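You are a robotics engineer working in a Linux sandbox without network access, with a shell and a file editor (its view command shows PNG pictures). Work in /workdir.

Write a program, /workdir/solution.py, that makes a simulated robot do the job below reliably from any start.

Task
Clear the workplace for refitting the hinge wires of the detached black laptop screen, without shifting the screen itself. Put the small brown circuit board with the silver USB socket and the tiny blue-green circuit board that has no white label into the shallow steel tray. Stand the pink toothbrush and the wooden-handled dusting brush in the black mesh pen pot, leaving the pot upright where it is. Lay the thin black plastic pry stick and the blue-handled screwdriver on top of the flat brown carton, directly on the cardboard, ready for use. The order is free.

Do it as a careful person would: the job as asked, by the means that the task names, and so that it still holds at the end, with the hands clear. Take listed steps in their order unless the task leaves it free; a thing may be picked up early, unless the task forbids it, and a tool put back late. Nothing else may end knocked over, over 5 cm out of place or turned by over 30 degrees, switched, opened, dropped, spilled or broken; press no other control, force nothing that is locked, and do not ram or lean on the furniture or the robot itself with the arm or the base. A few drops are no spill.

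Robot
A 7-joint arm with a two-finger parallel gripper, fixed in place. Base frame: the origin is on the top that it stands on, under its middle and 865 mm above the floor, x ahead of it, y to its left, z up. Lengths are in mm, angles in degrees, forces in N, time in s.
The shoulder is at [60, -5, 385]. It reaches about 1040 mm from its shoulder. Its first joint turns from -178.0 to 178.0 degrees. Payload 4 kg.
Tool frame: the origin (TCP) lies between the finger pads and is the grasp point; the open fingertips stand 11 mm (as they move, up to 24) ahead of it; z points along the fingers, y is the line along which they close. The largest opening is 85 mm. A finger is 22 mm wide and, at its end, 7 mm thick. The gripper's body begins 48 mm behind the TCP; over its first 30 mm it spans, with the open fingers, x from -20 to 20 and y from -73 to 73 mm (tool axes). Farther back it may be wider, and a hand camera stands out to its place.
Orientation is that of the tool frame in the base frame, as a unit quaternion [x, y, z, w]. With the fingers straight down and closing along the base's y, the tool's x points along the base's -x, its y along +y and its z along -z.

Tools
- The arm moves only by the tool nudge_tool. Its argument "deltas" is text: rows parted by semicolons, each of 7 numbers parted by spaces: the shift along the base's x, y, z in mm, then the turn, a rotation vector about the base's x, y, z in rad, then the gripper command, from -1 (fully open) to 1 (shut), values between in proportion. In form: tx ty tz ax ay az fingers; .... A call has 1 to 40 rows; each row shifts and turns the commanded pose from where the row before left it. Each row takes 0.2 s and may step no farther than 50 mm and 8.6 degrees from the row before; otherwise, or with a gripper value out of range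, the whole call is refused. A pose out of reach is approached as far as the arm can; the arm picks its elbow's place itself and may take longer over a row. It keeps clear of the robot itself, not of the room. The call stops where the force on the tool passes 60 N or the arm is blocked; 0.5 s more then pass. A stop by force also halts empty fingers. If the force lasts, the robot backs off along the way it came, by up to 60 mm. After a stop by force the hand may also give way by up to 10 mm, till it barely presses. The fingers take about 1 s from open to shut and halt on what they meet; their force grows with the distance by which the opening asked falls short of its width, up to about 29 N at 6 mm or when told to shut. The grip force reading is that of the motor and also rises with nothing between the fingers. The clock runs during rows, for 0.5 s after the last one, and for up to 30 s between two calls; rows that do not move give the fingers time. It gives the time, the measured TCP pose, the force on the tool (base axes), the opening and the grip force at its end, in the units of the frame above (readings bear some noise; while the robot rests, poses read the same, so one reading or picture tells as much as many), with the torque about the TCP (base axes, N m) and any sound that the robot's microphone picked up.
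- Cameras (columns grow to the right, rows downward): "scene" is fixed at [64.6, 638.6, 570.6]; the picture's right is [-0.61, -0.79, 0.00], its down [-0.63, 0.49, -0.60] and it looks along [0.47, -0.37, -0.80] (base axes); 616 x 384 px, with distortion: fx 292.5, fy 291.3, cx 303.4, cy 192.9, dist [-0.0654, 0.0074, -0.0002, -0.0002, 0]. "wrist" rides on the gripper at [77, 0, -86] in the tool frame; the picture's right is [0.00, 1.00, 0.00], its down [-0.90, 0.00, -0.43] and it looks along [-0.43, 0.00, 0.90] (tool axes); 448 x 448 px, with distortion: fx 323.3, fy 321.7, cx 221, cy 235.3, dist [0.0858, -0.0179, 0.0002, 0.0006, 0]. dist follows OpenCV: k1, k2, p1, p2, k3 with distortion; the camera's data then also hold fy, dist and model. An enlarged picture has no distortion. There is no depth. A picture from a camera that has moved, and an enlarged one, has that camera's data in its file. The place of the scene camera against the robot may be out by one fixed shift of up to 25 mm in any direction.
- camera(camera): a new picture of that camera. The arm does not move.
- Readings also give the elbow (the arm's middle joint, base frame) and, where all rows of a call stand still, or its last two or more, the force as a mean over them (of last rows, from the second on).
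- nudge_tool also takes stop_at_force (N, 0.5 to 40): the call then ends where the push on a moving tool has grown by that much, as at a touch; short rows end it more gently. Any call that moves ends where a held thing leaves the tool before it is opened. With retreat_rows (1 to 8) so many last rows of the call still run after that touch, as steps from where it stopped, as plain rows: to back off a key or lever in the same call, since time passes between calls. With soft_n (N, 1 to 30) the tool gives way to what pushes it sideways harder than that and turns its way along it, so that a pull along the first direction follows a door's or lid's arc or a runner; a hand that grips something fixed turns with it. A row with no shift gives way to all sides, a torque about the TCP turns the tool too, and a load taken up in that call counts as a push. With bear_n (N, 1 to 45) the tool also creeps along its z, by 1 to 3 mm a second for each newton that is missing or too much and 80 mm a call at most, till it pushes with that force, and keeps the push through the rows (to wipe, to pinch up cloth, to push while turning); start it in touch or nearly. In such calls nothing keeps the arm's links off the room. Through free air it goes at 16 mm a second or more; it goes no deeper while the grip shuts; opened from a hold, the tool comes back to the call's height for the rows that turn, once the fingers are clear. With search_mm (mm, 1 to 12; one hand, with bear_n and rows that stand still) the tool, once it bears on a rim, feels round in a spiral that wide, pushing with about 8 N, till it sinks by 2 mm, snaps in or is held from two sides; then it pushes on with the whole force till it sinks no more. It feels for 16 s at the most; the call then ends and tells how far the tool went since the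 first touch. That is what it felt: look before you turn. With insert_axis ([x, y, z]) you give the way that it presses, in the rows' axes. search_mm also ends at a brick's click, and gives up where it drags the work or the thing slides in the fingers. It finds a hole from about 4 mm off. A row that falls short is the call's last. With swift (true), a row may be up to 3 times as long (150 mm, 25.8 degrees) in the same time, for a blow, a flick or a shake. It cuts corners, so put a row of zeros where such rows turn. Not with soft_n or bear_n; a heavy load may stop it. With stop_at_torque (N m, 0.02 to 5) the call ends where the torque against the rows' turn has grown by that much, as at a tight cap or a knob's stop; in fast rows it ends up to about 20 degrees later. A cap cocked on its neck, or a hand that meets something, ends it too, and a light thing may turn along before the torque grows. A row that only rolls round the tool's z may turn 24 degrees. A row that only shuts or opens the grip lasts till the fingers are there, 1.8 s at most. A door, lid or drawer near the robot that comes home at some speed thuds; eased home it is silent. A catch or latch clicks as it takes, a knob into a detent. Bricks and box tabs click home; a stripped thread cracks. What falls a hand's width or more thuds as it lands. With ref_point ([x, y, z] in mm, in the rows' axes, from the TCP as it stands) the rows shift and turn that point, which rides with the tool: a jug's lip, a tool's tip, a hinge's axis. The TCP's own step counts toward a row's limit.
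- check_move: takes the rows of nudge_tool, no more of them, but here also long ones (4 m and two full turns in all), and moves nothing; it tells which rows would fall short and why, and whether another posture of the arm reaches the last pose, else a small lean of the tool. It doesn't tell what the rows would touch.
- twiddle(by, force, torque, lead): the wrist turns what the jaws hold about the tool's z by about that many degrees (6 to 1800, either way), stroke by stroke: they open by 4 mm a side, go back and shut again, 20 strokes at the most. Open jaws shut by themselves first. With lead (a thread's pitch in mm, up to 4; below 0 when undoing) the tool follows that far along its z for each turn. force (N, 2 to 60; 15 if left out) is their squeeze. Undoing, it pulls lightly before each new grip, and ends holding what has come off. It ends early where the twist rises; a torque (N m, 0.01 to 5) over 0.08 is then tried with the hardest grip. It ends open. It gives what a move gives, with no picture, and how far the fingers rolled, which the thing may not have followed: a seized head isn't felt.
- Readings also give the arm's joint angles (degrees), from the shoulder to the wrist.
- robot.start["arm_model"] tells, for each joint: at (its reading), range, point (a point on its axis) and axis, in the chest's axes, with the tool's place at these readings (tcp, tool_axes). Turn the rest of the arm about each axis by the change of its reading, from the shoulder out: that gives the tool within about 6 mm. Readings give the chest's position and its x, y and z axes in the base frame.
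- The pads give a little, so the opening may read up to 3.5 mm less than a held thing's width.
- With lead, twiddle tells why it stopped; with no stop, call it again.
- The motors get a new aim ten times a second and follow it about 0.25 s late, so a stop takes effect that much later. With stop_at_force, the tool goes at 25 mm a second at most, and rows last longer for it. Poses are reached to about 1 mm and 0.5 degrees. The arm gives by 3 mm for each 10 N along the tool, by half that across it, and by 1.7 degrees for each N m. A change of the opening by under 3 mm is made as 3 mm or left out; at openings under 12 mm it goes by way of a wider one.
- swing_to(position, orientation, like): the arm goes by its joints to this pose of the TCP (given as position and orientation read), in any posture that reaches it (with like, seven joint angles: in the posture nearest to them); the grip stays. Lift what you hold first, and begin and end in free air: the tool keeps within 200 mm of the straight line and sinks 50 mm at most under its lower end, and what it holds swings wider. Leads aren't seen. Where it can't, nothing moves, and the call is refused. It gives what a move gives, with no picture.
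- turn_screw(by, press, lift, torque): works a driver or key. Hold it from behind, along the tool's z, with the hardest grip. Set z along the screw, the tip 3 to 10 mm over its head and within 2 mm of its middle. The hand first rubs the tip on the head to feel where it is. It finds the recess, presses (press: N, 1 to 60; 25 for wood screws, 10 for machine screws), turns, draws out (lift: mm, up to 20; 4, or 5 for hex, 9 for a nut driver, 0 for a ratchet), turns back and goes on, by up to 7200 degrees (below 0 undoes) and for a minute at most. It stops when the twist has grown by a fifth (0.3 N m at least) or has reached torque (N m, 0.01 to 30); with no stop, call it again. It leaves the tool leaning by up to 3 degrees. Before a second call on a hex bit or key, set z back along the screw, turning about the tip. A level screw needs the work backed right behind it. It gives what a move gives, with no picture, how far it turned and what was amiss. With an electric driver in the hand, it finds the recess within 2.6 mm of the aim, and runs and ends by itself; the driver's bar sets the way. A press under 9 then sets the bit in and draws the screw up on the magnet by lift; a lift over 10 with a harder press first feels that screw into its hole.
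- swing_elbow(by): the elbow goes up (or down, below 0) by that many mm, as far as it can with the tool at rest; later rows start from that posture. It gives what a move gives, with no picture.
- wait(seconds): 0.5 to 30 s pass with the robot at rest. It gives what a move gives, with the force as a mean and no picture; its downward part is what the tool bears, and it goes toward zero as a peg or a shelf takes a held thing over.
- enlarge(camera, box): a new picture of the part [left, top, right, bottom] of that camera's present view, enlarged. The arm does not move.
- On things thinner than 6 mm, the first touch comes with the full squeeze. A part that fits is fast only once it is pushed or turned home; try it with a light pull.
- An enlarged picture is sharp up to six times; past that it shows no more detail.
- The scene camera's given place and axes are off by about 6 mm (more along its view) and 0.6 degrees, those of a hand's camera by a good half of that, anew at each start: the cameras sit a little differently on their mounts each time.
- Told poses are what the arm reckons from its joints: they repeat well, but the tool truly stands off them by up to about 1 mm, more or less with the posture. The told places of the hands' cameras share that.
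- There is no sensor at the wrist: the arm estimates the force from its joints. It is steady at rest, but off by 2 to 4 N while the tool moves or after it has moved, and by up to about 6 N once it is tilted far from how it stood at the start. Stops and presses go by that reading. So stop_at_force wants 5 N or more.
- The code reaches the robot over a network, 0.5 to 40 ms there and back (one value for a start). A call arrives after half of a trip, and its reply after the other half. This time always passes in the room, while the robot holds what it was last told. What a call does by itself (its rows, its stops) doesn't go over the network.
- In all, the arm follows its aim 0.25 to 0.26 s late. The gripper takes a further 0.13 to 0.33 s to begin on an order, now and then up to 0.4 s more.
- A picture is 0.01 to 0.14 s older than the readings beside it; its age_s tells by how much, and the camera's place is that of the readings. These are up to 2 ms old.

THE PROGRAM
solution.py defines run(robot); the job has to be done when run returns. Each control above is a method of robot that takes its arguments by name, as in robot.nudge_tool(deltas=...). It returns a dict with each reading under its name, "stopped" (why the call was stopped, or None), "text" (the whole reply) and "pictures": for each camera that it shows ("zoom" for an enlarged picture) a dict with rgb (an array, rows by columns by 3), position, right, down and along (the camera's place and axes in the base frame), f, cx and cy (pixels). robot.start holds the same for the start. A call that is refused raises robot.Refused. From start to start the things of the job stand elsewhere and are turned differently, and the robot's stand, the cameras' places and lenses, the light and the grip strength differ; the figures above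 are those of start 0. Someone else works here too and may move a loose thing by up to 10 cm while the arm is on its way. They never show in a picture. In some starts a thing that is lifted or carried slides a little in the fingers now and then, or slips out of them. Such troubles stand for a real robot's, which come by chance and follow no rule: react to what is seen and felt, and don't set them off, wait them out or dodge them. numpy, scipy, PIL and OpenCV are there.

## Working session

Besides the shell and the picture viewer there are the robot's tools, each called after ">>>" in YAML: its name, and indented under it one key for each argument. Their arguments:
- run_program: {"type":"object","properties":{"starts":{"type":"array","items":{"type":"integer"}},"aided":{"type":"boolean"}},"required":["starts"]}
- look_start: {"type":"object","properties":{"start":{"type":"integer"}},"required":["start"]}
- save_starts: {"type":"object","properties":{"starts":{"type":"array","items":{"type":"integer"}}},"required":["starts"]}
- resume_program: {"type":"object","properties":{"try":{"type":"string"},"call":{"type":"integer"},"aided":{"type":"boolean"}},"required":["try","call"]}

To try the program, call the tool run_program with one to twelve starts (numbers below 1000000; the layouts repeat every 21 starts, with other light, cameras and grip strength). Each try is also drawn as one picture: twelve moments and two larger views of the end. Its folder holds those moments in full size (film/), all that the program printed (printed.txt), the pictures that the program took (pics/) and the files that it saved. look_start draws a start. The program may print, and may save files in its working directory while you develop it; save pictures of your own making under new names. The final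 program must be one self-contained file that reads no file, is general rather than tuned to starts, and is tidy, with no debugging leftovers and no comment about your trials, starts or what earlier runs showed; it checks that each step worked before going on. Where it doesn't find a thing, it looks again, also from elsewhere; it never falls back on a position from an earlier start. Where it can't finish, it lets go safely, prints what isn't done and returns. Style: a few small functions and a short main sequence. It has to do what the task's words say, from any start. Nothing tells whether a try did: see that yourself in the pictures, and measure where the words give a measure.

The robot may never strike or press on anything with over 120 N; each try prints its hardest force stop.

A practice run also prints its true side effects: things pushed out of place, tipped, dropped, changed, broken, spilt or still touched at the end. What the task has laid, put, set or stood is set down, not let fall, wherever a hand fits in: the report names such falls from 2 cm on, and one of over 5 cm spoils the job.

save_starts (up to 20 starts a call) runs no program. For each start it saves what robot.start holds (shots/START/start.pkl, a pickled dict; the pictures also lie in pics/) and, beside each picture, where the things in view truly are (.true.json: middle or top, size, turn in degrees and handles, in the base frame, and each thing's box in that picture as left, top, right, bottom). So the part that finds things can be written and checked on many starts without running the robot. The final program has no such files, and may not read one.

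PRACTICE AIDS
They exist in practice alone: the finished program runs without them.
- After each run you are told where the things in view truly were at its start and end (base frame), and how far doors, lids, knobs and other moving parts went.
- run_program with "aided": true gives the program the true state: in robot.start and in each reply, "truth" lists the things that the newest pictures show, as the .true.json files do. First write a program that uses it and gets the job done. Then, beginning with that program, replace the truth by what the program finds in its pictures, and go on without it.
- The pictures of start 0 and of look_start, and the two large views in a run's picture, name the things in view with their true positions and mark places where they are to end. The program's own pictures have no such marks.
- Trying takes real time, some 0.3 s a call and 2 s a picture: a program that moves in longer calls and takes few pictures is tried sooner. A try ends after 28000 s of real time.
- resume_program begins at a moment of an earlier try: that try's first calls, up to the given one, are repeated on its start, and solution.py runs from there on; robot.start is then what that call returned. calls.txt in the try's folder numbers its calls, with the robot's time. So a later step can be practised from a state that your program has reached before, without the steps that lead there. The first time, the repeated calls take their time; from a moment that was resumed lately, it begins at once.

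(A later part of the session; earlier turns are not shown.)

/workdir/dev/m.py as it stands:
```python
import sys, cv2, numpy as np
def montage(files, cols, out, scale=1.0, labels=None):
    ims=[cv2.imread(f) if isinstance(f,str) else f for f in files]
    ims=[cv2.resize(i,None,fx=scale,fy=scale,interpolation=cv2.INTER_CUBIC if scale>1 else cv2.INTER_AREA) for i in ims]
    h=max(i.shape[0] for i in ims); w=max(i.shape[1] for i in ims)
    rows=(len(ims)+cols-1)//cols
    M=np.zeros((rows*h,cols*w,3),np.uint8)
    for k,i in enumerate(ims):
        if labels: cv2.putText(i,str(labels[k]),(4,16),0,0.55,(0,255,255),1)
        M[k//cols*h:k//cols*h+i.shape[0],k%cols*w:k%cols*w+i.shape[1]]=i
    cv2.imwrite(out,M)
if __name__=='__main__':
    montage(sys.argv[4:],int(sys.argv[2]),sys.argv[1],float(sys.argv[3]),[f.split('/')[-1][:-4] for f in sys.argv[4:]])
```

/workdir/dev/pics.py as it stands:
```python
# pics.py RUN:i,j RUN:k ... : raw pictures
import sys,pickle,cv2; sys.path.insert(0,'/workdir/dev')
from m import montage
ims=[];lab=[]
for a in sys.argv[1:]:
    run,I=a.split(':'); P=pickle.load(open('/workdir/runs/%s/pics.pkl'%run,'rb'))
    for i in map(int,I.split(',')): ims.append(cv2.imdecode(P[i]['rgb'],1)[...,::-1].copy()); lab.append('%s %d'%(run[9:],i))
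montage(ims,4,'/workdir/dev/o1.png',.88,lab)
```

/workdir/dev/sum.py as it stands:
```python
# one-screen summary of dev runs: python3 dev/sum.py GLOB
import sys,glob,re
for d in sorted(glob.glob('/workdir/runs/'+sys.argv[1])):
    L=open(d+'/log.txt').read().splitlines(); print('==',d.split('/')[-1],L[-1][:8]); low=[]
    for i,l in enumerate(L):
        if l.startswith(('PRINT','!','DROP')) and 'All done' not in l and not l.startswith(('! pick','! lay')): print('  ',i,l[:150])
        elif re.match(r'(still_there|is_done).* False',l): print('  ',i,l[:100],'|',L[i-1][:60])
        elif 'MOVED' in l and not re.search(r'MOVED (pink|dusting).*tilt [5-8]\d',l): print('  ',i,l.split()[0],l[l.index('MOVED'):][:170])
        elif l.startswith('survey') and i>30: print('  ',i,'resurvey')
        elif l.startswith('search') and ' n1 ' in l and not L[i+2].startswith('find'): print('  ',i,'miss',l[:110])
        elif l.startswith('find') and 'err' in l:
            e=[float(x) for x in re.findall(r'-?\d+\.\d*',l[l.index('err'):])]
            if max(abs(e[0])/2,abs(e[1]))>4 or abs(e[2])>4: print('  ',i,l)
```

```bash
cd /workdir; python3 dev/sum.py '030_start94' | head -40; L=runs/030_start94/log.txt; n=$(grep -n 'slipped out' $L | head -1 | cut -d: -f1); sed -n "$((n-22)),$((n+75))p" $L | cut -c1-200
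```

```text
== 030_start94 cpu 311.
   228 PRINT pry stick: the pry stick slipped out
   235 miss search  pry stick n1 pic46 0.91@[371, 657] 0.77@[371, 657]
   258 PRINT pry stick: the fingers missed the pry stick
   265 miss search  pry stick n1 pic52 0.91@[372, 657] 0.77@[371, 657]
   272 ! drag pry stick Trouble('no pose is within reach and clear')
   274 PRINT pry stick: no pose is within reach and clear
   280 miss search  pry stick n1 pic55 0.92@[371, 657] 0.77@[371, 657]
   288 is_done pry stick False | find pry stick 0.92 err [ 0.  -0.5] 0.4
   291 miss search  pry stick n1 pic59 0.91@[372, 657] 0.78@[371, 657]
   300 ! drag pry stick Trouble('no pose is within reach and clear')
   302 PRINT pry stick: no pose is within reach and clear
   308 miss search  pry stick n1 pic62 0.91@[371, 657] 0.78@[371, 657]
   316 is_done pry stick False | find pry stick 0.91 err [ 1.4 -0.5] 0.1
   344 PRINT screwdriver: the screwdriver did not come to rest where it should
   349 393.7 MOVED small cross screwdriver [345.0, 673.0, -115.0]->[345.0, 673.0, -119.0] yaw 94.0->94.0 tilt 0
   356 miss search  screwdriver n1 pic70 0.93@[345, 673] 0.93@[345, 673]
   383 PRINT screwdriver: the screwdriver slipped out
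   384 429.4 MOVED small cross screwdriver [332.0, 440.0, -63.0]->[326.0, 443.0, -65.0] yaw 59.0->58.0 tilt 90
   390 miss search  screwdriver n1 pic76 0.91@[326, 442] 0.90@[326, 442]
   422 miss search  screwdriver n1 pic81 0.89@[405, 352] 0.89@[405, 352]
   432 miss search  screwdriver n1 pic84 0.91@[405, 352] 0.91@[406, 352]
   442 miss search  pry stick n1 pic87 0.91@[371, 657] 0.79@[371, 657]
   449 is_done pry stick False | find pry stick 0.91 err [ 1.2 -0.5] 0.4
   478 miss search  pry stick n1 pic99 0.90@[372, 657] 0.77@[371, 657]
   486 ! drag pry stick Trouble('no pose is within reach and clear')
   488 PRINT pry stick: no pose is within reach and clear
   495 miss search  pry stick n1 pic103 0.89@[371, 657] 0.77@[371, 657]
   518 resurvey
   521 miss search  pry stick n1 pic117 0.89@[371, 657] 0.80@[371, 656]
   528 miss search  pry stick n1 pic120 0.63@[634, 665] 0.58@[635, 663]
   535 miss search  pry stick n1 pic123 0.46@[226, 776] 0.46@[301, 875]
   542 miss search  pry stick n1 pic126 0.51@[244, 837] 0.51@[242, 837]
   566 resurvey
   570 miss search  pry stick n1 pic140 0.89@[372, 657] 0.79@[371, 657]
   578 miss search  pry stick n1 pic143 0.55@[184, 839] 0.54@[236, 818]
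   587 miss search  pry stick n1 pic146 0.54@[322, 558] 0.51@[320, 558]
   595 miss search  pry stick n1 pic149 0.64@[584, 592] 0.57@[556, 589]
   604 miss search  pry stick n1 pic152 0.90@[372, 657] 0.77@[372, 657]
   612 ! drag pry stick Trouble('no pose is within reach and clear')
search  pry stick n11 pic41 0.78@[378, 678] 0.77@[378, 673]
    251.4 [364, 650, 44, 65, 25, 0] w 84.6 0.1 q [63, 65, -4, 74, 12, 16, -9]  
search  pry stick n1 pic42 0.91@[379, 677] 0.84@[379, 673]
track 0.91 moved [-0.9 -0.6] -0.3 pic42
find pry stick 0.91 err [2.  0.4] -0.1
plan_grip pry stick (0.0, 0.0, 0.0, 20.0, 0.0, 6.0, 0.0, 12.0, 0.0)
    254.5 [364, 650, 44, 65, 25, 0] w 19.5 0.1 q [63, 65, -4, 74, 12, 16, -9]  
    256.8 [378, 671, -64, 91, 12, 0] w 19.5 0.1 q [57, 88, -20, 35, 18, 48, 24]  
track 0.92 moved [ 0.8 -0.3] 0.0 pic43
still_there pry stick True err [2.7 0.1] -0.1
    257.8 [379, 673, -84, 91, 12, 0] w 19.5 0.1 q [58, 91, -20, 32, 17, 48, 25]  
track 0.90 moved [0.8 0. ] 0.0 pic44
still_there pry stick True err [3.5 0.1] -0.1
    258.7 [379, 674, -87, 91, 12, 0] w 19.5 0.0 q [58, 92, -20, 31, 17, 48, 25]  
    260.6 [379, 673, -98, 91, 12, 0] w 19.5 0.0 q [58, 93, -20, 29, 17, 48, 26] stopped in row 7: the force on the tool chan 
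feel True 9.9 above end
    261.3 [379, 674, -98, 91, 12, 0] w 19.5 0.0 q [58, 93, -20, 30, 17, 48, 26]  
    262.6 [379, 674, -98, 91, 12, 0] w 5.9 25.4 q [58, 93, -20, 30, 17, 48, 26]  
    263.7 [379, 673, -84, 91, 12, 0] w 5.9 25.1 q [58, 92, -20, 31, 17, 49, 25]   rel [-3, 0, 25] yaw 0 tilt 0
    264.6 [379, 673, -59, 91, 12, 0] w 5.9 25.0 q [57, 88, -20, 34, 17, 49, 24]   rel [-4, 0, 24] yaw 0 tilt 0
pick pry stick 
    266.2 [379, 632, -15, 69, 12, 0] w 0.0 21.5 q [58, 76, -11, 56, 14, 38, -2] stopped in row 6: the held thing left the to  rel [-3, -16, 109] yaw 22 tilt 176
! lay  Trouble('the pry stick slipped out')
PRINT pry stick: the pry stick slipped out
    267.3 [379, 633, -15, 69, 12, 0] w 12.1 0.1 q [58, 76, -11, 56, 14, 38, -2]  
    268.9 [373, 619, 69, 69, 12, 0] w 12.1 0.1 q [57, 66, -12, 63, 14, 41, -2]  
free_hand  
    270.8 [374, 620, 68, 69, 12, 0] w 84.6 0.0 q [57, 66, -12, 62, 14, 41, -2]  
    273.5 [435, 376, 298, 46, 25, 0] w 84.6 0.1 q [37, 22, -10, 107, 8, 26, -6]  
    276.4 [365, 604, 43, 64, 26, 0] w 84.6 0.0 q [61, 62, -3, 85, 14, 8, -12]  
search  pry stick n1 pic46 0.91@[371, 657] 0.77@[371, 657]
track 0.91 moved [24.7  7.1] 0.4 pic46
    279.9 [383, 662, 46, 25, 11, 0] w 84.6 0.0 q [69, 76, 9, 39, -1, 57, -42]  
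    283.0 [368, 669, 46, 105, 11, 0] w 84.6 0.0 q [58, 77, -16, 39, 10, 57, 40]  
tri 0.92 vs 0.90 z -123 slope 0 pic48
gauge  pry stick flat 0.91 -> 0.91 z -125 slope 0 err [ 0.  -0.4] 0.4 true z -122.0 tilt 176
find pry stick 0.91 err [ 0.  -0.4] 0.4
plan_grip pry stick (18.0, 0.0, 0.0, 20.0, 0.0, 6.0, 4.5, 12.0, 0.0)
    286.3 [368, 669, 46, 105, 11, 0] w 19.5 0.0 q [58, 77, -16, 39, 10, 57, 40]  
    287.9 [371, 671, -64, 91, 12, 0] w 19.5 0.2 q [59, 87, -12, 36, 8, 47, 28]  
track 0.88 moved [-0.9 -0.2] 0.0 pic49
still_there pry stick True err [-0.9 -0.6] 0.4
    288.9 [371, 669, -85, 91, 12, 0] w 19.5 0.0 q [59, 90, -12, 34, 8, 46, 28]  
track 0.68 moved [ 4.  -0.2] 0.0 pic50
still_there pry stick True err [ 3.2 -0.8] 0.4
    289.8 [372, 672, -86, 91, 12, 0] w 19.5 0.0 q [60, 90, -12, 34, 8, 46, 28]  
    291.2 [371, 673, -94, 92, 12, 0] w 19.5 0.0 q [60, 91, -12, 32, 8, 46, 28] stopped in row 5: the force on the tool chan 
feel True 14.0 above end
    292.0 [372, 673, -93, 91, 12, 0] w 19.5 0.1 q [60, 91, -12, 32, 8, 46, 28]  
    293.1 [372, 673, -93, 91, 12, 0] w 0.0 22.5 q [60, 91, -12, 32, 8, 46, 28]  
    294.4 [372, 673, -93, 91, 12, 0] w 19.9 0.0 q [60, 91, -12, 32, 8, 46, 28]  
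    296.0 [371, 660, -11, 91, 12, 0] w 19.9 0.0 q [58, 79, -12, 46, 8, 45, 27]  
! pick pry stick Trouble('the fingers missed the pry stick')
PRINT pry stick: the fingers missed the pry stick
    297.1 [371, 660, -11, 91, 12, 0] w 32.0 0.2 q [58, 79, -12, 46, 8, 45, 27]  
    298.6 [372, 646, 73, 91, 12, 0] w 32.0 0.1 q [57, 69, -13, 53, 8, 48, 26]  
free_hand  
    300.4 [372, 646, 73, 91, 12, 0] w 84.6 0.1 q [57, 69, -13, 52, 8, 48, 26]  
    303.1 [434, 376, 299, 45, 26, 0] w 84.6 0.0 q [44, 22, -1, 108, 0, 25, 0]  
    306.9 [359, 632, 44, 65, 26, 0] w 84.6 0.1 q [64, 63, -2, 80, 4, 12, -3]  
search  pry stick n1 pic52 0.91@[372, 657] 0.77@[371, 657]
track 0.91 moved [-3.   0.4] 0.0 pic52
    310.3 [383, 663, 47, 25, 10, 0] w 84.6 0.0 q [71, 77, 15, 38, -9, 58, -39]  
    313.4 [369, 668, 46, 105, 11, 0] w 84.6 0.1 q [59, 77, -10, 39, 3, 57, 43]  
tri 0.92 vs 0.91 z -123 slope -1 pic54
gauge  pry stick flat 0.91 -> 0.91 z -125 slope 0 err [ 0.1 -0.5] 0.4 true z -122.0 tilt 176
find pry stick 0.91 err [ 0.1 -0.5] 0.4
! drag pry stick Trouble('no pose is within reach and clear')
! pick pry stick Trouble('no pose is within reach and clear')
PRINT pry stick: no pose is within reach and clear
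    315.6 [369, 668, 46, 105, 11, 0] w 84.6 0.1 q [59, 77, -10, 39, 3, 57, 42]  
    317.4 [371, 657, 130, 105, 11, 0] w 84.6 0.0 q [59, 68, -8, 43, 1, 62, 43]  
free_hand  
    318.1 [371, 657, 130, 105, 11, 0] w 84.6 0.1 q [59, 68, -8, 43, 1, 62, 43]  
    320.4 [358, 628, 44, 65, 25, 0] w 84.6 0.0 q [66, 63, 2, 80, -11, 12, 10]  
search  pry stick n1 pic55 0.92@[371, 657] 0.77@[371, 657]
track 0.92 moved [-0.1 -0. ] 0.0 pic55
    323.9 [383, 662, 45, 25, 11, 0] w 84.6 0.1 q [74, 77, 25, 39, -20, 59, -35]  
    325.1 [382, 663, 46, 25, 11, 0] w 84.6 0.0 q [72, 77, 18, 39, -12, 58, -38]  
    328.2 [369, 669, 46, 105, 11, 0] w 84.6 0.0 q [60, 77, -7, 38, -1, 58, 44]  
tri 0.92 vs 0.90 z -122 slope 0 pic57
gauge  pry stick flat 0.92 -> 0.92 z -125 slope 0 err [ 0.  -0.5] 0.4 true z -122.0 tilt 176
find pry stick 0.92 err [ 0.  -0.5] 0.4
is_done pry stick False
    332.7 [434, 377, 297, 45, 25, 0] w 84.6 0.0 q [52, 22, 10, 108, -9, 26, 8]  
    335.8 [358, 628, 43, 65, 26, 0] w 84.6 0.0 q [66, 63, 2, 81, -8, 10, 8]  
search  pry stick n1 pic59 0.91@[372, 657] 0.78@[371, 657]
track 0.91 moved [ 0.5 -0.2] 0.0 pic59
    339.1 [384, 663, 46, 25, 10, 0] w 84.6 0.0 q [74, 78, 25, 39, -20, 59, -35]  
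    340.4 [384, 663, 47, 25, 10, 0] w 84.6 0.1 q [71, 77, 16, 38, -10, 58, -39]  
    344.2 [368, 670, 44, 105, 11, 0] w 84.6 0.1 q [60, 77, -9, 39, 2, 57, 42]  
tri 0.91 vs 0.88 z -122 slope -0 pic61
track 0.91 moved [-0.  -0.1] 0.0 pic61
gauge  pry stick flat 0.91 -> 0.91 z -121 slope -0 err [ 1.6 -0.8] 0.4 true z -122.0 tilt 176
find pry stick 0.91 err [ 1.6 -0.8] 0.4
! drag pry stick Trouble('no pose is within reach and clear')
! pick pry stick Trouble('no pose is within reach and clear')
PRINT pry stick: no pose is within reach and clear
```

View /workdir/runs/030_start94/film.png

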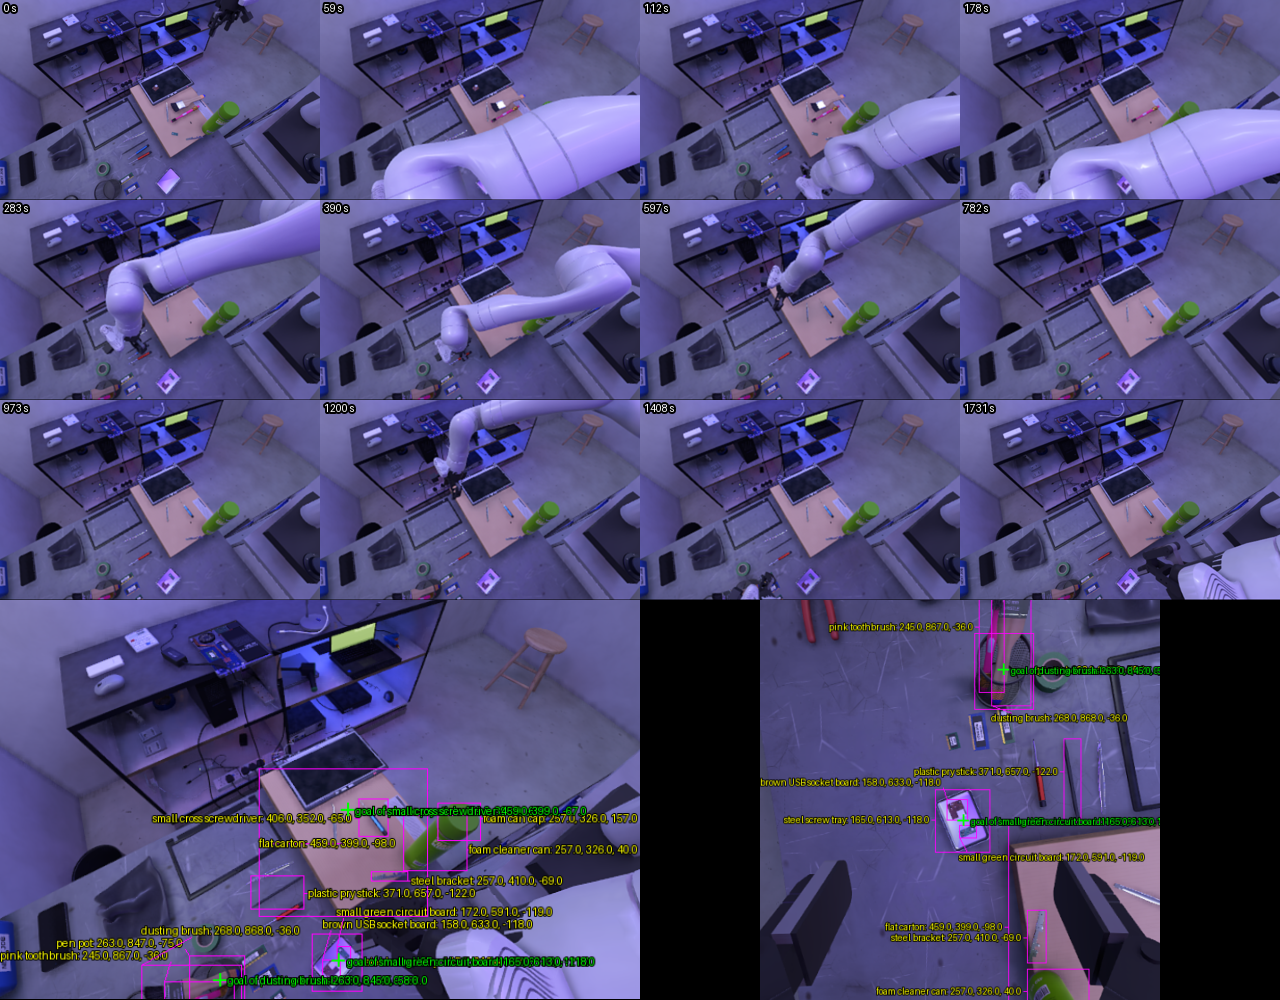

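```bash
cd /workdir; L=runs/030_start94/log.txt; sed -n "325,392p" $L | cut -c1-170; python3 dev/pics.py 030_start94:46,49,50
```

```text
plan_grip screwdriver (-5.0, 0.0, 0.0, 25.0, 0.0, 10.5, 3.25, 6.0, 0.0)
    372.1 [334, 643, 44, 67, 26, 0] w 25.0 0.1 q [68, 63, 2, 80, -7, 12, 6]  
    374.6 [345, 665, -65, 94, 6, 0] w 25.0 0.0 q [65, 89, -3, 30, 0, 56, 29]  
track 0.89 moved [ 0.4 -0.3] 0.5 pic67
still_there screwdriver True err [-0.3 -0.9] 0.1
    375.5 [348, 666, -85, 94, 6, 0] w 25.0 0.0 q [65, 92, -3, 27, 0, 56, 30]  
track 0.93 moved [-0.   0.3] 0.0 pic68
still_there screwdriver True err [-0.4 -0.6] 0.1
    376.3 [346, 665, -88, 94, 6, 0] w 25.0 0.1 q [65, 92, -3, 28, 0, 55, 29]  
    378.2 [346, 665, -99, 94, 6, 0] w 25.0 0.1 q [65, 93, -3, 26, 0, 56, 30] stopped in row 7: the force on the tool chan 
feel True 10.0 above end
    378.9 [346, 664, -98, 94, 6, 0] w 25.0 0.0 q [65, 93, -3, 26, 0, 55, 30]  
    380.2 [346, 664, -98, 94, 6, 0] w 10.5 26.7 q [65, 93, -3, 26, 0, 55, 30]  
    381.4 [345, 665, -85, 94, 6, 0] w 10.5 26.8 q [65, 92, -3, 27, 0, 57, 30]   rel [5, 0, 22] yaw -0 tilt 2
    382.3 [346, 665, -61, 94, 6, 0] w 10.5 26.5 q [65, 88, -3, 31, 0, 56, 29]   rel [6, 0, 22] yaw 0 tilt 2
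pick screwdriver 
    384.9 [330, 430, -26, 60, 6, 0] w 10.5 27.3 q [59, 62, 2, 98, -7, 13, 9]   rel [6, 0, 22] yaw 0 tilt 5
    386.8 [331, 430, -38, 60, 6, 0] w 10.5 26.9 q [58, 64, 2, 98, -7, 12, 9] stopped in row 7: the force on the tool chan  rel [6, 0, 22] yaw 0 tilt 4
feel True 16.5 above end
! lay  Trouble('the screwdriver did not come to rest where it should')
PRINT screwdriver: the screwdriver did not come to rest where it should
    390.0 [345, 665, -80, 94, 6, 0] w 10.5 26.6 q [64, 90, -6, 29, 3, 55, 29]   rel [6, 0, 22] yaw 0 tilt 4
    391.9 [346, 666, -93, 94, 6, 0] w 10.5 27.1 q [64, 93, -5, 26, 3, 56, 29] stopped in row 7: the force on the tool chan  rel [6, 0, 22] yaw 0 tilt 4
feel True 15.7 above end
    392.6 [345, 665, -93, 94, 6, 0] w 10.5 26.8 q [64, 92, -5, 27, 3, 55, 29]   rel [6, 0, 22] yaw 0 tilt 4
    393.7 [345, 665, -93, 94, 6, 0] w 19.1 0.0 q [64, 92, -5, 27, 3, 55, 29]   MOVED small cross screwdriver [345.0, 673.0, -115.0]->[345.0, 673.0, -119.0] yaw 94.0->94.0
    395.4 [346, 658, -8, 94, 6, 0] w 19.1 0.0 q [64, 81, -6, 39, 3, 55, 28]  
lay  
free_hand  
    397.1 [346, 658, -8, 94, 6, 0] w 84.6 0.0 q [64, 81, -6, 39, 3, 55, 28]  
    400.4 [435, 377, 299, 46, 25, 0] w 84.6 0.1 q [48, 22, 4, 108, -5, 26, 5]  
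    403.7 [333, 642, 43, 67, 26, 0] w 84.6 0.0 q [67, 63, 1, 80, -2, 11, 2]  
search  screwdriver n1 pic70 0.93@[345, 673] 0.93@[345, 673]
track 0.93 moved [0.5 0.4] -0.5 pic70
    406.3 [357, 679, 46, 27, 11, 0] w 84.6 0.0 q [75, 78, 21, 38, -16, 59, -37]  
    407.6 [357, 679, 46, 27, 10, 0] w 84.6 0.0 q [72, 77, 10, 37, -3, 58, -42]  
    410.8 [341, 684, 47, 107, 11, 0] w 84.6 0.0 q [61, 78, -14, 37, 8, 58, 40]  
tri 0.93 vs 0.93 z -123 slope -0 pic72
gauge  screwdriver flat 0.93 -> 0.93 z -125 slope 0 err [ 0.  -0.1] -0.5 true z -119.0 tilt 0
find screwdriver 0.93 err [ 0.  -0.1] -0.5
plan_grip screwdriver (-5.0, 0.0, 0.0, 25.0, 0.0, 10.5, 3.25, 6.0, 0.0)
    413.7 [341, 684, 47, 107, 11, 0] w 25.0 0.1 q [61, 78, -14, 37, 8, 58, 40]  
    415.6 [345, 666, -66, 94, 6, 0] w 25.0 0.0 q [63, 89, -9, 30, 7, 56, 27]  
track 0.90 moved [0.5 0.1] 0.5 pic73
still_there screwdriver True err [0.5 0.1] 0.0
    416.5 [345, 666, -85, 94, 6, 0] w 25.0 0.1 q [64, 92, -9, 27, 7, 56, 27]  
track 0.93 moved [-0.3  0.2] 0.0 pic74
still_there screwdriver True err [0.2 0.2] 0.0
    417.3 [345, 666, -88, 94, 6, 0] w 25.0 0.0 q [64, 92, -9, 27, 7, 56, 27]  
    419.3 [346, 666, -99, 94, 6, 0] w 25.0 0.1 q [64, 94, -9, 24, 7, 56, 28] stopped in row 7: the force on the tool chan 
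feel True 10.2 above end
    420.0 [346, 666, -99, 94, 6, 0] w 25.0 0.0 q [64, 94, -9, 25, 7, 56, 28]  
    421.1 [346, 666, -99, 94, 6, 0] w 10.5 27.0 q [64, 94, -9, 25, 7, 56, 28]  
    422.2 [345, 665, -85, 94, 6, 0] w 10.5 26.7 q [64, 92, -9, 28, 7, 56, 27]   rel [6, 0, 21] yaw -0 tilt 0
    423.1 [345, 666, -60, 94, 6, 0] w 10.5 26.7 q [64, 88, -9, 31, 7, 56, 27]   rel [6, 0, 22] yaw -0 tilt 0
pick screwdriver 
    426.4 [330, 430, -26, 60, 6, 0] w 10.5 26.9 q [57, 62, 0, 99, 0, 13, 2]   rel [5, 0, 27] yaw 0 tilt 12
    427.7 [330, 431, -31, 60, 6, 0] w 0.0 21.8 q [57, 63, 0, 98, 0, 13, 2] stopped in row 4: the held thing left the to  rel [6, -3, 33] yaw -1 tilt 44
! lay  Trouble('the screwdriver slipped out')
PRINT screwdriver: the screwdriver slipped out
    429.4 [330, 431, -31, 60, 6, 0] w 12.1 0.1 q [57, 63, 0, 98, 0, 12, 2]   MOVED small cross screwdriver [332.0, 440.0, -63.0]->[326.0, 443.0, -65.0] yaw 59.0->58.0 til
    430.9 [326, 424, 53, 60, 6, 0] w 12.1 0.1 q [57, 52, -1, 102, 0, 20, 2]  
free_hand  
    432.8 [326, 425, 53, 60, 6, 0] w 84.6 0.1 q [57, 52, -1, 102, 0, 20, 2]  
    435.2 [434, 377, 299, 46, 26, 0] w 84.6 0.0 q [45, 22, 1, 108, -1, 25, 2]  
    437.6 [329, 429, 100, 58, 15, 0] w 84.6 0.1 q [57, 44, -1, 111, 1, 9, 0]  
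search  screwdriver n1 pic76 0.91@[326, 442] 0.90@[326, 442]
track 0.17 moved [7.1 3.3] -1.9 pic76
```

View /workdir/dev/o1.png

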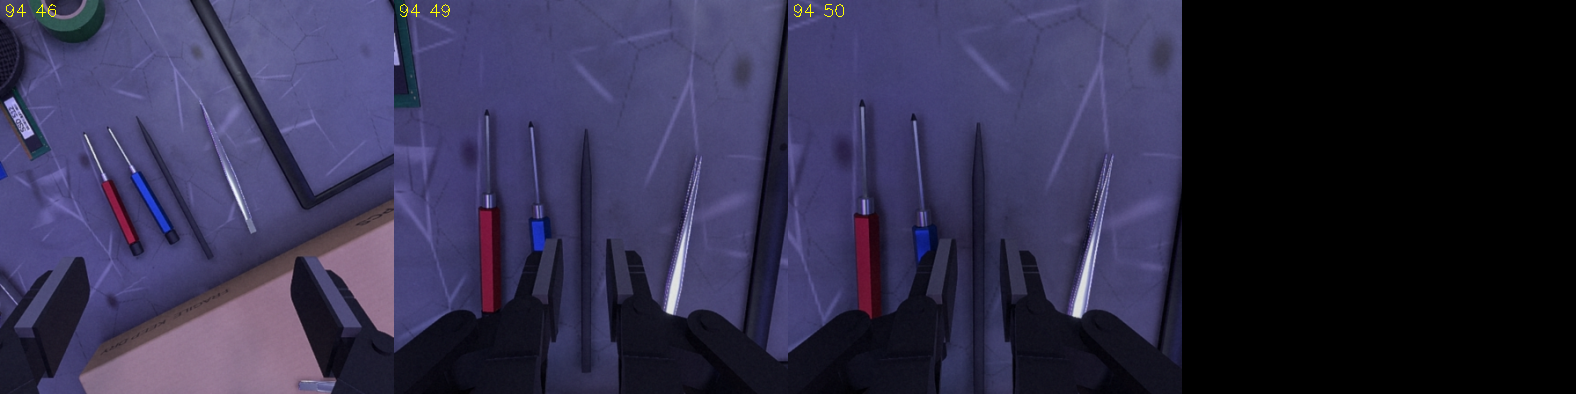

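```bash
cd /workdir; L=runs/030_start89/log.txt; grep -n -v '^    [0-9]' $L | grep -v 'track\|^[0-9]*:tri\|still_there.*True' | cut -c1-130 | sed -n '12,150p'
```

```text
42:search  tray n11 pic14 0.78@[535, 374] 0.78@[535, 374]
44:search  tray n1 pic15 0.73@[536, 372] 0.71@[535, 373]
46:find tray 0.85 err [-1.5 -2.3] -0.5
47:search  USB board n11 pic15 0.96@[669, -114] 0.96@[669, -114]
49:search  USB board n1 pic16 0.89@[669, -114] 0.89@[669, -114]
51:find USB board 0.89 err [1.1 0.2] 0.7
52:plan_grip USB board (-9.3, -5.5, 180.0, 30.0, 0.0, 13.5, 0.0, 12.0, 0.0)
62:feel True 9.3 above end
67:pick USB board 
70:! lay  Trouble('the USB board slipped out')
71:PRINT USB board: the USB board slipped out
74:free_hand  
78:search  tray n1 pic19 0.91@[537, 373] 0.44@[527, 392]
80:find tray 0.91 err [-1.8 -1.8] -0.3
82:search  USB board n1 pic20 0.81@[531, 357] 0.81@[530, 357]
88:gauge  USB board flat 0.81 -> 0.81 z -121 slope 0 err [ 0.3 -0.3] -0.6 true z -118.0 tilt 0
89:find USB board 0.81 err [ 0.3 -0.3] -0.6
90:plan_grip USB board (-9.3, -5.5, 180.0, 30.0, 0.0, 13.5, 0.0, 12.0, 0.0)
100:feel True 10.0 above end
105:pick USB board 
108:feel True 10.8 above end
112:lay  
115:search  tray n1 pic25 0.91@[536, 373] 0.44@[526, 392]
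117:find tray 0.92 err [-1.6 -2.2] -0.3
119:search  USB board n1 pic26 0.79@[532, 351] 0.79@[532, 351]
125:gauge  USB board flat 0.79 -> 0.79 z -121 slope 0 err [-0.2 -0.7] -0.2 true z -118.0 tilt 0
138:survey  
139:search  USB board n11 pic39 0.78@[532, 352] 0.78@[532, 353]
142:search  USB board n1 pic40 0.80@[532, 352] 0.80@[532, 352]
148:gauge  USB board flat 0.80 -> 0.80 z -121 slope 0 err [-0.5 -0.9] -0.2 true z -118.0 tilt 0
150:search  USB board n1 pic43 0.59@[465, 124] 0.59@[465, 124]
152:! gauge  Trouble('no route is clear')
153:! survey  Trouble('no route is clear')
154:! find USB board Trouble('no route is clear')
155:is_done USB board False
157:search  tray n1 pic44 0.88@[536, 373] 0.43@[517, 364]
159:find tray 0.88 err [-1.6 -2.3] -0.3
161:search  USB board n1 pic45 0.79@[532, 351] 0.79@[532, 351]
167:gauge  USB board flat 0.79 -> 0.79 z -121 slope 0 err [-0.2 -0.7] 0.8 true z -118.0 tilt 0
183:survey  
184:search  USB board n11 pic58 0.76@[531, 352] 0.76@[531, 352]
187:search  USB board n1 pic59 0.79@[532, 351] 0.79@[532, 351]
193:gauge  USB board flat 0.79 -> 0.79 z -121 slope 0 err [-0.  -0.9] 0.2 true z -118.0 tilt 0
195:search  USB board n1 pic62 0.65@[457, 114] 0.63@[457, 115]
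198:! gauge  Trouble('no route is clear')
199:! survey  Trouble('no route is clear')
200:! find USB board Trouble('no route is clear')
201:! pick USB board Trouble('no route is clear')
202:PRINT USB board: no route is clear
205:free_hand  
208:search  tray n1 pic64 0.89@[536, 373] 0.52@[533, 375]
210:find tray 0.89 err [-1.5 -2.1] -0.2
212:search  USB board n1 pic65 0.79@[532, 352] 0.79@[532, 352]
218:gauge  USB board flat 0.79 -> 0.79 z -121 slope 0 err [-0.3 -0.9] -0.3 true z -118.0 tilt 0
233:survey  
234:search  USB board n11 pic78 0.77@[531, 352] 0.77@[531, 352]
237:search  USB board n1 pic79 0.80@[532, 352] 0.80@[532, 352]
243:gauge  USB board flat 0.80 -> 0.80 z -121 slope 0 err [-0.4 -0.8] -0.4 true z -118.0 tilt 0
245:search  USB board n1 pic82 0.60@[612, 89] 0.60@[614, 91]
251:gauge  USB board flat 0.62 -> 0.62 z -70 slope 0 err [226.2 157.2] -145.9 true z -118.0 tilt 0
265:survey  
266:search  USB board n11 pic95 0.76@[531, 353] 0.76@[531, 353]
268:search  USB board n1 pic96 0.79@[532, 352] 0.79@[532, 352]
273:gauge  USB board flat 0.79 -> 0.79 z -121 slope 0 err [-0.2 -1. ] -0.1 true z -118.0 tilt 0
275:search  USB board n1 pic99 0.66@[455, 114] 0.65@[456, 113]
278:! gauge  Trouble('no route is clear')
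280:search  USB board n1 pic101 0.80@[532, 352] 0.80@[532, 352]
285:gauge  USB board flat 0.80 -> 0.80 z -121 slope 0 err [-0.3 -0.8] 0.1 true z -118.0 tilt 0
286:find USB board 0.80 err [-0.3 -0.8] 0.1
287:is_done USB board True
288:see_to USB board 
290:search  tray n1 pic104 0.75@[536, 372] 0.54@[534, 367]
292:find tray 0.87 err [-1.7 -2.2] -0.2
293:search  blue-green board n11 pic104 0.88@[736, 97] 0.88@[736, 97]
295:search  blue-green board n1 pic105 0.94@[736, 96] 0.94@[736, 96]
297:find blue-green board 0.94 err [-1.1  0.7] 0.5
298:plan_grip blue-green board (0.0, 0.0, 270.0, 40.0, 27.0, 29.0, 0.0, 12.0, 0.0)
308:feel True 8.8 above end
312:pick blue-green board 
314:! lay  Trouble('the blue-green board slipped out')
315:PRINT blue-green board: the blue-green board slipped out
318:free_hand  
321:search  tray n1 pic108 0.91@[536, 374] 0.43@[517, 364]
323:find tray 0.91 err [-1.9 -2.3] -0.2
325:search  blue-green board n1 pic109 0.92@[538, 403] 0.92@[538, 403]
330:gauge  blue-green board flat 0.92 -> 0.92 z -121 slope 0 err [-1.1  0.7] 1.2 true z -119.0 tilt 0
331:find blue-green board 0.92 err [-1.1  0.7] 1.2
332:! plan_grip blue-green board Trouble('there is no room for the fingers beside the blue-green board')
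333:! pick blue-green board Trouble('there is no room for the fingers beside the blue-green board')
334:PRINT blue-green board: there is no room for the fingers beside the blue-green board
337:free_hand  
340:search  tray n1 pic112 0.71@[536, 372] 0.45@[518, 364]
342:find tray 0.89 err [-1.7 -2. ] -0.2
344:search  blue-green board n1 pic113 0.94@[538, 402] 0.94@[538, 402]
350:gauge  blue-green board flat 0.94 -> 0.94 z -121 slope 0 err [-0.9  0.4] 1.2 true z -119.0 tilt 0
351:find blue-green board 0.94 err [-0.9  0.4] 1.2
352:! plan_grip blue-green board Trouble('there is no room for the fingers beside the blue-green board')
353:! pick blue-green board Trouble('there is no room for the fingers beside the blue-green board')
354:PRINT blue-green board: there is no room for the fingers beside the blue-green board
357:free_hand  
360:search  tray n1 pic116 0.91@[536, 373] 0.48@[517, 364]
362:find tray 0.91 err [-1.6 -2.3] -0.2
364:search  blue-green board n1 pic117 0.94@[538, 402] 0.94@[538, 402]
370:gauge  blue-green board flat 0.94 -> 0.94 z -121 slope 0 err [-1.4  0.5] 1.2 true z -119.0 tilt 0
384:survey  
385:search  blue-green board n11 pic130 0.77@[537, 403] 0.76@[537, 403]
387:search  blue-green board n1 pic131 0.93@[538, 402] 0.93@[538, 402]
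393:gauge  blue-green board flat 0.93 -> 0.93 z -121 slope 0 err [-0.8  0.4] 1.2 true z -119.0 tilt 0
395:search  blue-green board n1 pic134 0.73@[714, 405] 0.72@[714, 405]
401:gauge  blue-green board flat 0.73 -> 0.73 z -125 slope 0 err [175.1   3.2] -40.0 true z -119.0 tilt 0
403:search  blue-green board n1 pic137 0.68@[754, 444] 0.68@[754, 444]
409:gauge  blue-green board flat 0.68 -> 0.68 z -125 slope 0 err [214.6  41.9] -48.6 true z -119.0 tilt 0
411:search  blue-green board n1 pic140 0.66@[754, 444] 0.66@[754, 444]
417:gauge  blue-green board flat 0.66 -> 0.66 z -125 slope 0 err [214.6  42.4] -44.1 true z -119.0 tilt 0
431:survey  
432:search  blue-green board n11 pic153 0.70@[714, 404] 0.70@[715, 404]
435:search  blue-green board n1 pic154 0.69@[714, 407] 0.69@[714, 407]
441:gauge  blue-green board flat 0.69 -> 0.69 z -125 slope 0 err [175.4   4.7] -41.2 true z -119.0 tilt 0
443:search  blue-green board n1 pic157 0.69@[714, 405] 0.68@[714, 405]
449:gauge  blue-green board flat 0.69 -> 0.69 z -125 slope 0 err [175.2   3.2] -41.3 true z -119.0 tilt 0
451:search  blue-green board n1 pic160 0.94@[538, 402] 0.94@[538, 402]
457:gauge  blue-green board flat 0.94 -> 0.94 z -121 slope 0 err [-0.9  0.5] 1.4 true z -119.0 tilt 0
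459:search  blue-green board n1 pic163 0.93@[538, 402] 0.93@[538, 402]
465:gauge  blue-green board flat 0.93 -> 0.93 z -121 slope 0 err [-1.   0.3] 1.2 true z -119.0 tilt 0
466:find blue-green board 0.93 err [-1.   0.3] 1.2
467:is_done blue-green board True
468:see_to blue-green board 
472:search  dusting brush n11 pic167 0.92@[556, -44] 0.56@[548, -133]
474:search  dusting brush n1 pic168 0.97@[556, -44] 0.55@[471, 42]
476:find dusting brush 0.97 err [0.3 2.2] 0.1
477:plan_grip dusting brush (48.0, 0.0, 0.0, 66.0, 0.0, 46.5, 0.0, -6.0, 0.0)
487:feel True 8.3 above end
492:pick dusting brush 
496:feel False 0.5 above end
498:feel True 7.0 above end
507:is_done dusting brush True
508:see_to dusting brush 
512:search  toothbrush n11 pic174 0.77@[566, 32] 0.77@[565, 31]
514:search  toothbrush n1 pic175 0.88@[566, 31] 0.88@[566, 32]
```

```bash
cd /workdir; L=runs/030_start89/log.txt; sed -n '66,70p;312,314p;149,152p;194,198p' $L | cut -c1-200; n=$(grep -n 'pry stick slipped' $L | head -1 | cut -d: -f1); sed -n "$((n-4)),$((n))p" $L | cut -c1-200;  grep -n -v '^    [0-9]' $L | grep -v 'track\|^[0-9]*:tri\|still_there.*True' | awk -F: -v n=$n '$1>n' | cut -c1-110 | grep -v 'search.*n1 ' | head -70
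```

```text
    102.2 [676, -115, 1, -58, 12, 0] w 13.6 31.5 q [7, 69, 25, 75, -25, 33, -36]   rel [-9, 5, 22] yaw 179 tilt 1
pick USB board 
    104.3 [676, -116, 2, -58, 12, 0] w 13.6 31.8 q [-2, 67, 8, 74, 4, 31, -57]   rel [-8, 6, 22] yaw 179 tilt 1
    109.0 [528, 357, -76, 71, 12, 0] w 0.0 23.1 q [20, 76, -24, 82, 45, 20, 5] stopped in row 20: the held thing left the t  rel [-8, 3, 41] yaw 155 tilt 0
! lay  Trouble('the USB board slipped out')
    212.5 [401, 128, 3, -25, 46, 0] w 84.7 0.1 q [44, 76, -15, 133, -63, -70, -25]  
search  USB board n1 pic43 0.59@[465, 124] 0.59@[465, 124]
track 0.55 moved [-9.8  6.7] 38.9 pic43
! gauge  Trouble('no route is clear')
    279.3 [404, 156, 59, -23, 46, 0] w 84.7 0.2 q [53, 64, -8, 135, -68, -58, -20]  
search  USB board n1 pic62 0.65@[457, 114] 0.63@[457, 115]
track 0.52 moved [-0.1 -0.3] 6.7 pic62
    281.4 [401, 138, 2, -23, 46, 0] w 84.7 0.2 q [52, 75, -7, 132, -61, -62, -29]  
! gauge  Trouble('no route is clear')
pick blue-green board 
    435.3 [545, 395, -77, 72, 12, 0] w 26.9 0.1 q [28, 76, -14, 72, 16, 23, 28] stopped in row 12: the held thing left the t  rel [-4, -8, 42] yaw -72 tilt 0
! lay  Trouble('the blue-green board slipped out')
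    736.1 [738, 231, -85, 52, 6, 0] w 5.9 29.9 q [13, 91, -18, 30, 17, 55, 31]   rel [16, 0, 25] yaw -0 tilt 0
    737.2 [739, 232, -60, 52, 6, 0] w 5.9 30.2 q [13, 88, -17, 34, 17, 54, 30]   rel [16, 0, 25] yaw -0 tilt 0
pick pry stick 
    738.9 [702, 206, -15, 44, 6, 0] w 0.0 25.5 q [11, 76, -15, 55, 16, 46, 19] stopped in row 4: the held thing left the to  rel [47, 25, 112] yaw 10 tilt 176
! lay  Trouble('the pry stick slipped out')
573:PRINT pry stick: the pry stick slipped out
576:free_hand  
585:gauge  pry stick flat 0.88 -> 0.88 z -125 slope 0 err [-0.   1.3] 0.2 true z -122.0 tilt 176
586:find pry stick 0.88 err [-0.   1.3] 0.2
587:plan_grip pry stick (-18.0, 0.0, 0.0, 20.0, 0.0, 6.0, 4.5, 6.0, 0.0)
597:feel True 9.2 above end
602:pick pry stick 
605:feel True 9.6 above end
609:lay  
617:gauge  pry stick flat 0.95 -> 0.95 z -70 slope 0 err [-1.5  0.7] -0.1 true z -68.0 tilt 176
618:find pry stick 0.95 err [-1.5  0.7] -0.1
619:is_done pry stick True
620:see_to pry stick 
622:search  screwdriver n11 pic193 0.71@[659, 332] 0.71@[659, 332]
626:find screwdriver 0.94 err [0.5 0.3] 0.0
627:plan_grip screwdriver (-18.0, 0.0, 0.0, 25.0, 0.0, 10.5, 0.0, 6.0, 0.0)
637:feel True 9.3 above end
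642:pick screwdriver 
645:feel True 9.4 above end
649:lay  
654:find screwdriver 0.90 err [-2.   0.5] 0.2
655:is_done screwdriver True
656:see_to screwdriver 
660:find screwdriver 0.91 err [-2.   0.8] 0.2
661:is_done screwdriver True
668:gauge  pry stick flat 0.95 -> 0.95 z -70 slope 0 err [-1.8  0.7] -0.1 true z -68.0 tilt 176
669:find pry stick 0.95 err [-1.8  0.7] -0.1
670:is_done pry stick True
674:is_done toothbrush True
678:is_done dusting brush True
682:find tray 0.91 err [-1.8 -2.1] -0.2
689:gauge  blue-green board flat 0.94 -> 0.94 z -121 slope 0 err [-1.1  0.5] 1.2 true z -119.0 tilt 0
705:survey  
706:search  blue-green board n11 pic220 0.70@[756, 446] 0.69@[756, 445]
715:gauge  blue-green board flat 0.69 -> 0.69 z -125 slope 0 err [214.8  42.3] -49.5 true z -119.0 tilt 0
722:gauge  blue-green board flat 0.66 -> 0.66 z -125 slope 0 err [157.6  47.8] 55.6 true z -119.0 tilt 0
730:gauge  blue-green board flat 0.93 -> 0.93 z -121 slope 0 err [-1.1  0.6] 1.5 true z -119.0 tilt 0
745:survey  
746:search  blue-green board n11 pic240 0.77@[537, 403] 0.76@[537, 403]
755:gauge  blue-green board flat 0.93 -> 0.93 z -121 slope 0 err [-0.8  0.7] 0.9 true z -119.0 tilt 0
763:gauge  blue-green board flat 0.70 -> 0.70 z -125 slope 0 err [214.3  42.5] -49.3 true z -119.0 tilt 0
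771:gauge  blue-green board flat 0.65 -> 0.65 z -125 slope 0 err [215.   42.2] -45.7 true z -119.0 tilt 0
779:gauge  blue-green board flat 0.94 -> 0.94 z -121 slope 0 err [-1.1  0.5] 1.2 true z -119.0 tilt 0
780:find blue-green board 0.94 err [-1.1  0.5] 1.2
781:is_done blue-green board True
785:find tray 0.90 err [-1.8 -2.2] -0.2
793:gauge  USB board flat 0.80 -> 0.80 z -121 slope 0 err [-0.3 -1. ] 0.1 true z -118.0 tilt 0
809:survey  
810:search  USB board n11 pic267 0.78@[531, 352] 0.78@[531, 352]
819:gauge  USB board flat 0.80 -> 0.80 z -121 slope 0 err [-0.4 -1. ] -0.2 true z -118.0 tilt 0
824:! gauge  Trouble('no route is clear')
825:! survey  Trouble('no route is clear')
826:! find USB board Trouble('no route is clear')
827:is_done USB board False
831:find tray 0.91 err [-1.6 -2.2] -0.2
839:gauge  USB board flat 0.79 -> 0.79 z -121 slope 0 err [-0.2 -1.1] 0.1 true z -118.0 tilt 0
851:survey  
852:search  USB board n11 pic287 0.78@[532, 352] 0.78@[532, 352]
861:gauge  USB board flat 0.80 -> 0.80 z -121 slope 0 err [ 0.1 -0.8] 0.5 true z -118.0 tilt 0
868:gauge  USB board flat 0.60 -> 0.60 z -70 slope 0 err [244.4   3.2] 149.4 true z -118.0 tilt 0
877:gauge  USB board flat 0.67 -> 0.67U z -125 slope 0 err [82.6 86.8] -8.0 true z -118.0 tilt 0
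900:survey  
901:search  USB board n11 pic307 0.78@[531, 351] 0.78@[531, 351]
910:gauge  USB board flat 0.81 -> 0.81 z -121 slope 0 err [ 0.6 -0.6] 0.9 true z -118.0 tilt 0
921:gauge  USB board flat 0.51 -> 0.51 z -70 slope 0 err [ 93.6 146.7] 103.3 true z -118.0 tilt 0
931:gauge  USB board flat 0.69 -> 0.69U z -70 slope 0 err [266.    5.4] 50.0 true z -118.0 tilt 0
941:gauge  USB board flat 0.80 -> 0.80 z -121 slope 0 err [-0.1 -0.6] 0.1 true z -118.0 tilt 0
942:find USB board 0.80 err [-0.1 -0.6] 0.1
943:plan_grip USB board (-9.3, -5.5, 180.0, 30.0, 0.0, 13.5, 0.0, 12.0, 0.0)
953:feel True 10.2 above end
```

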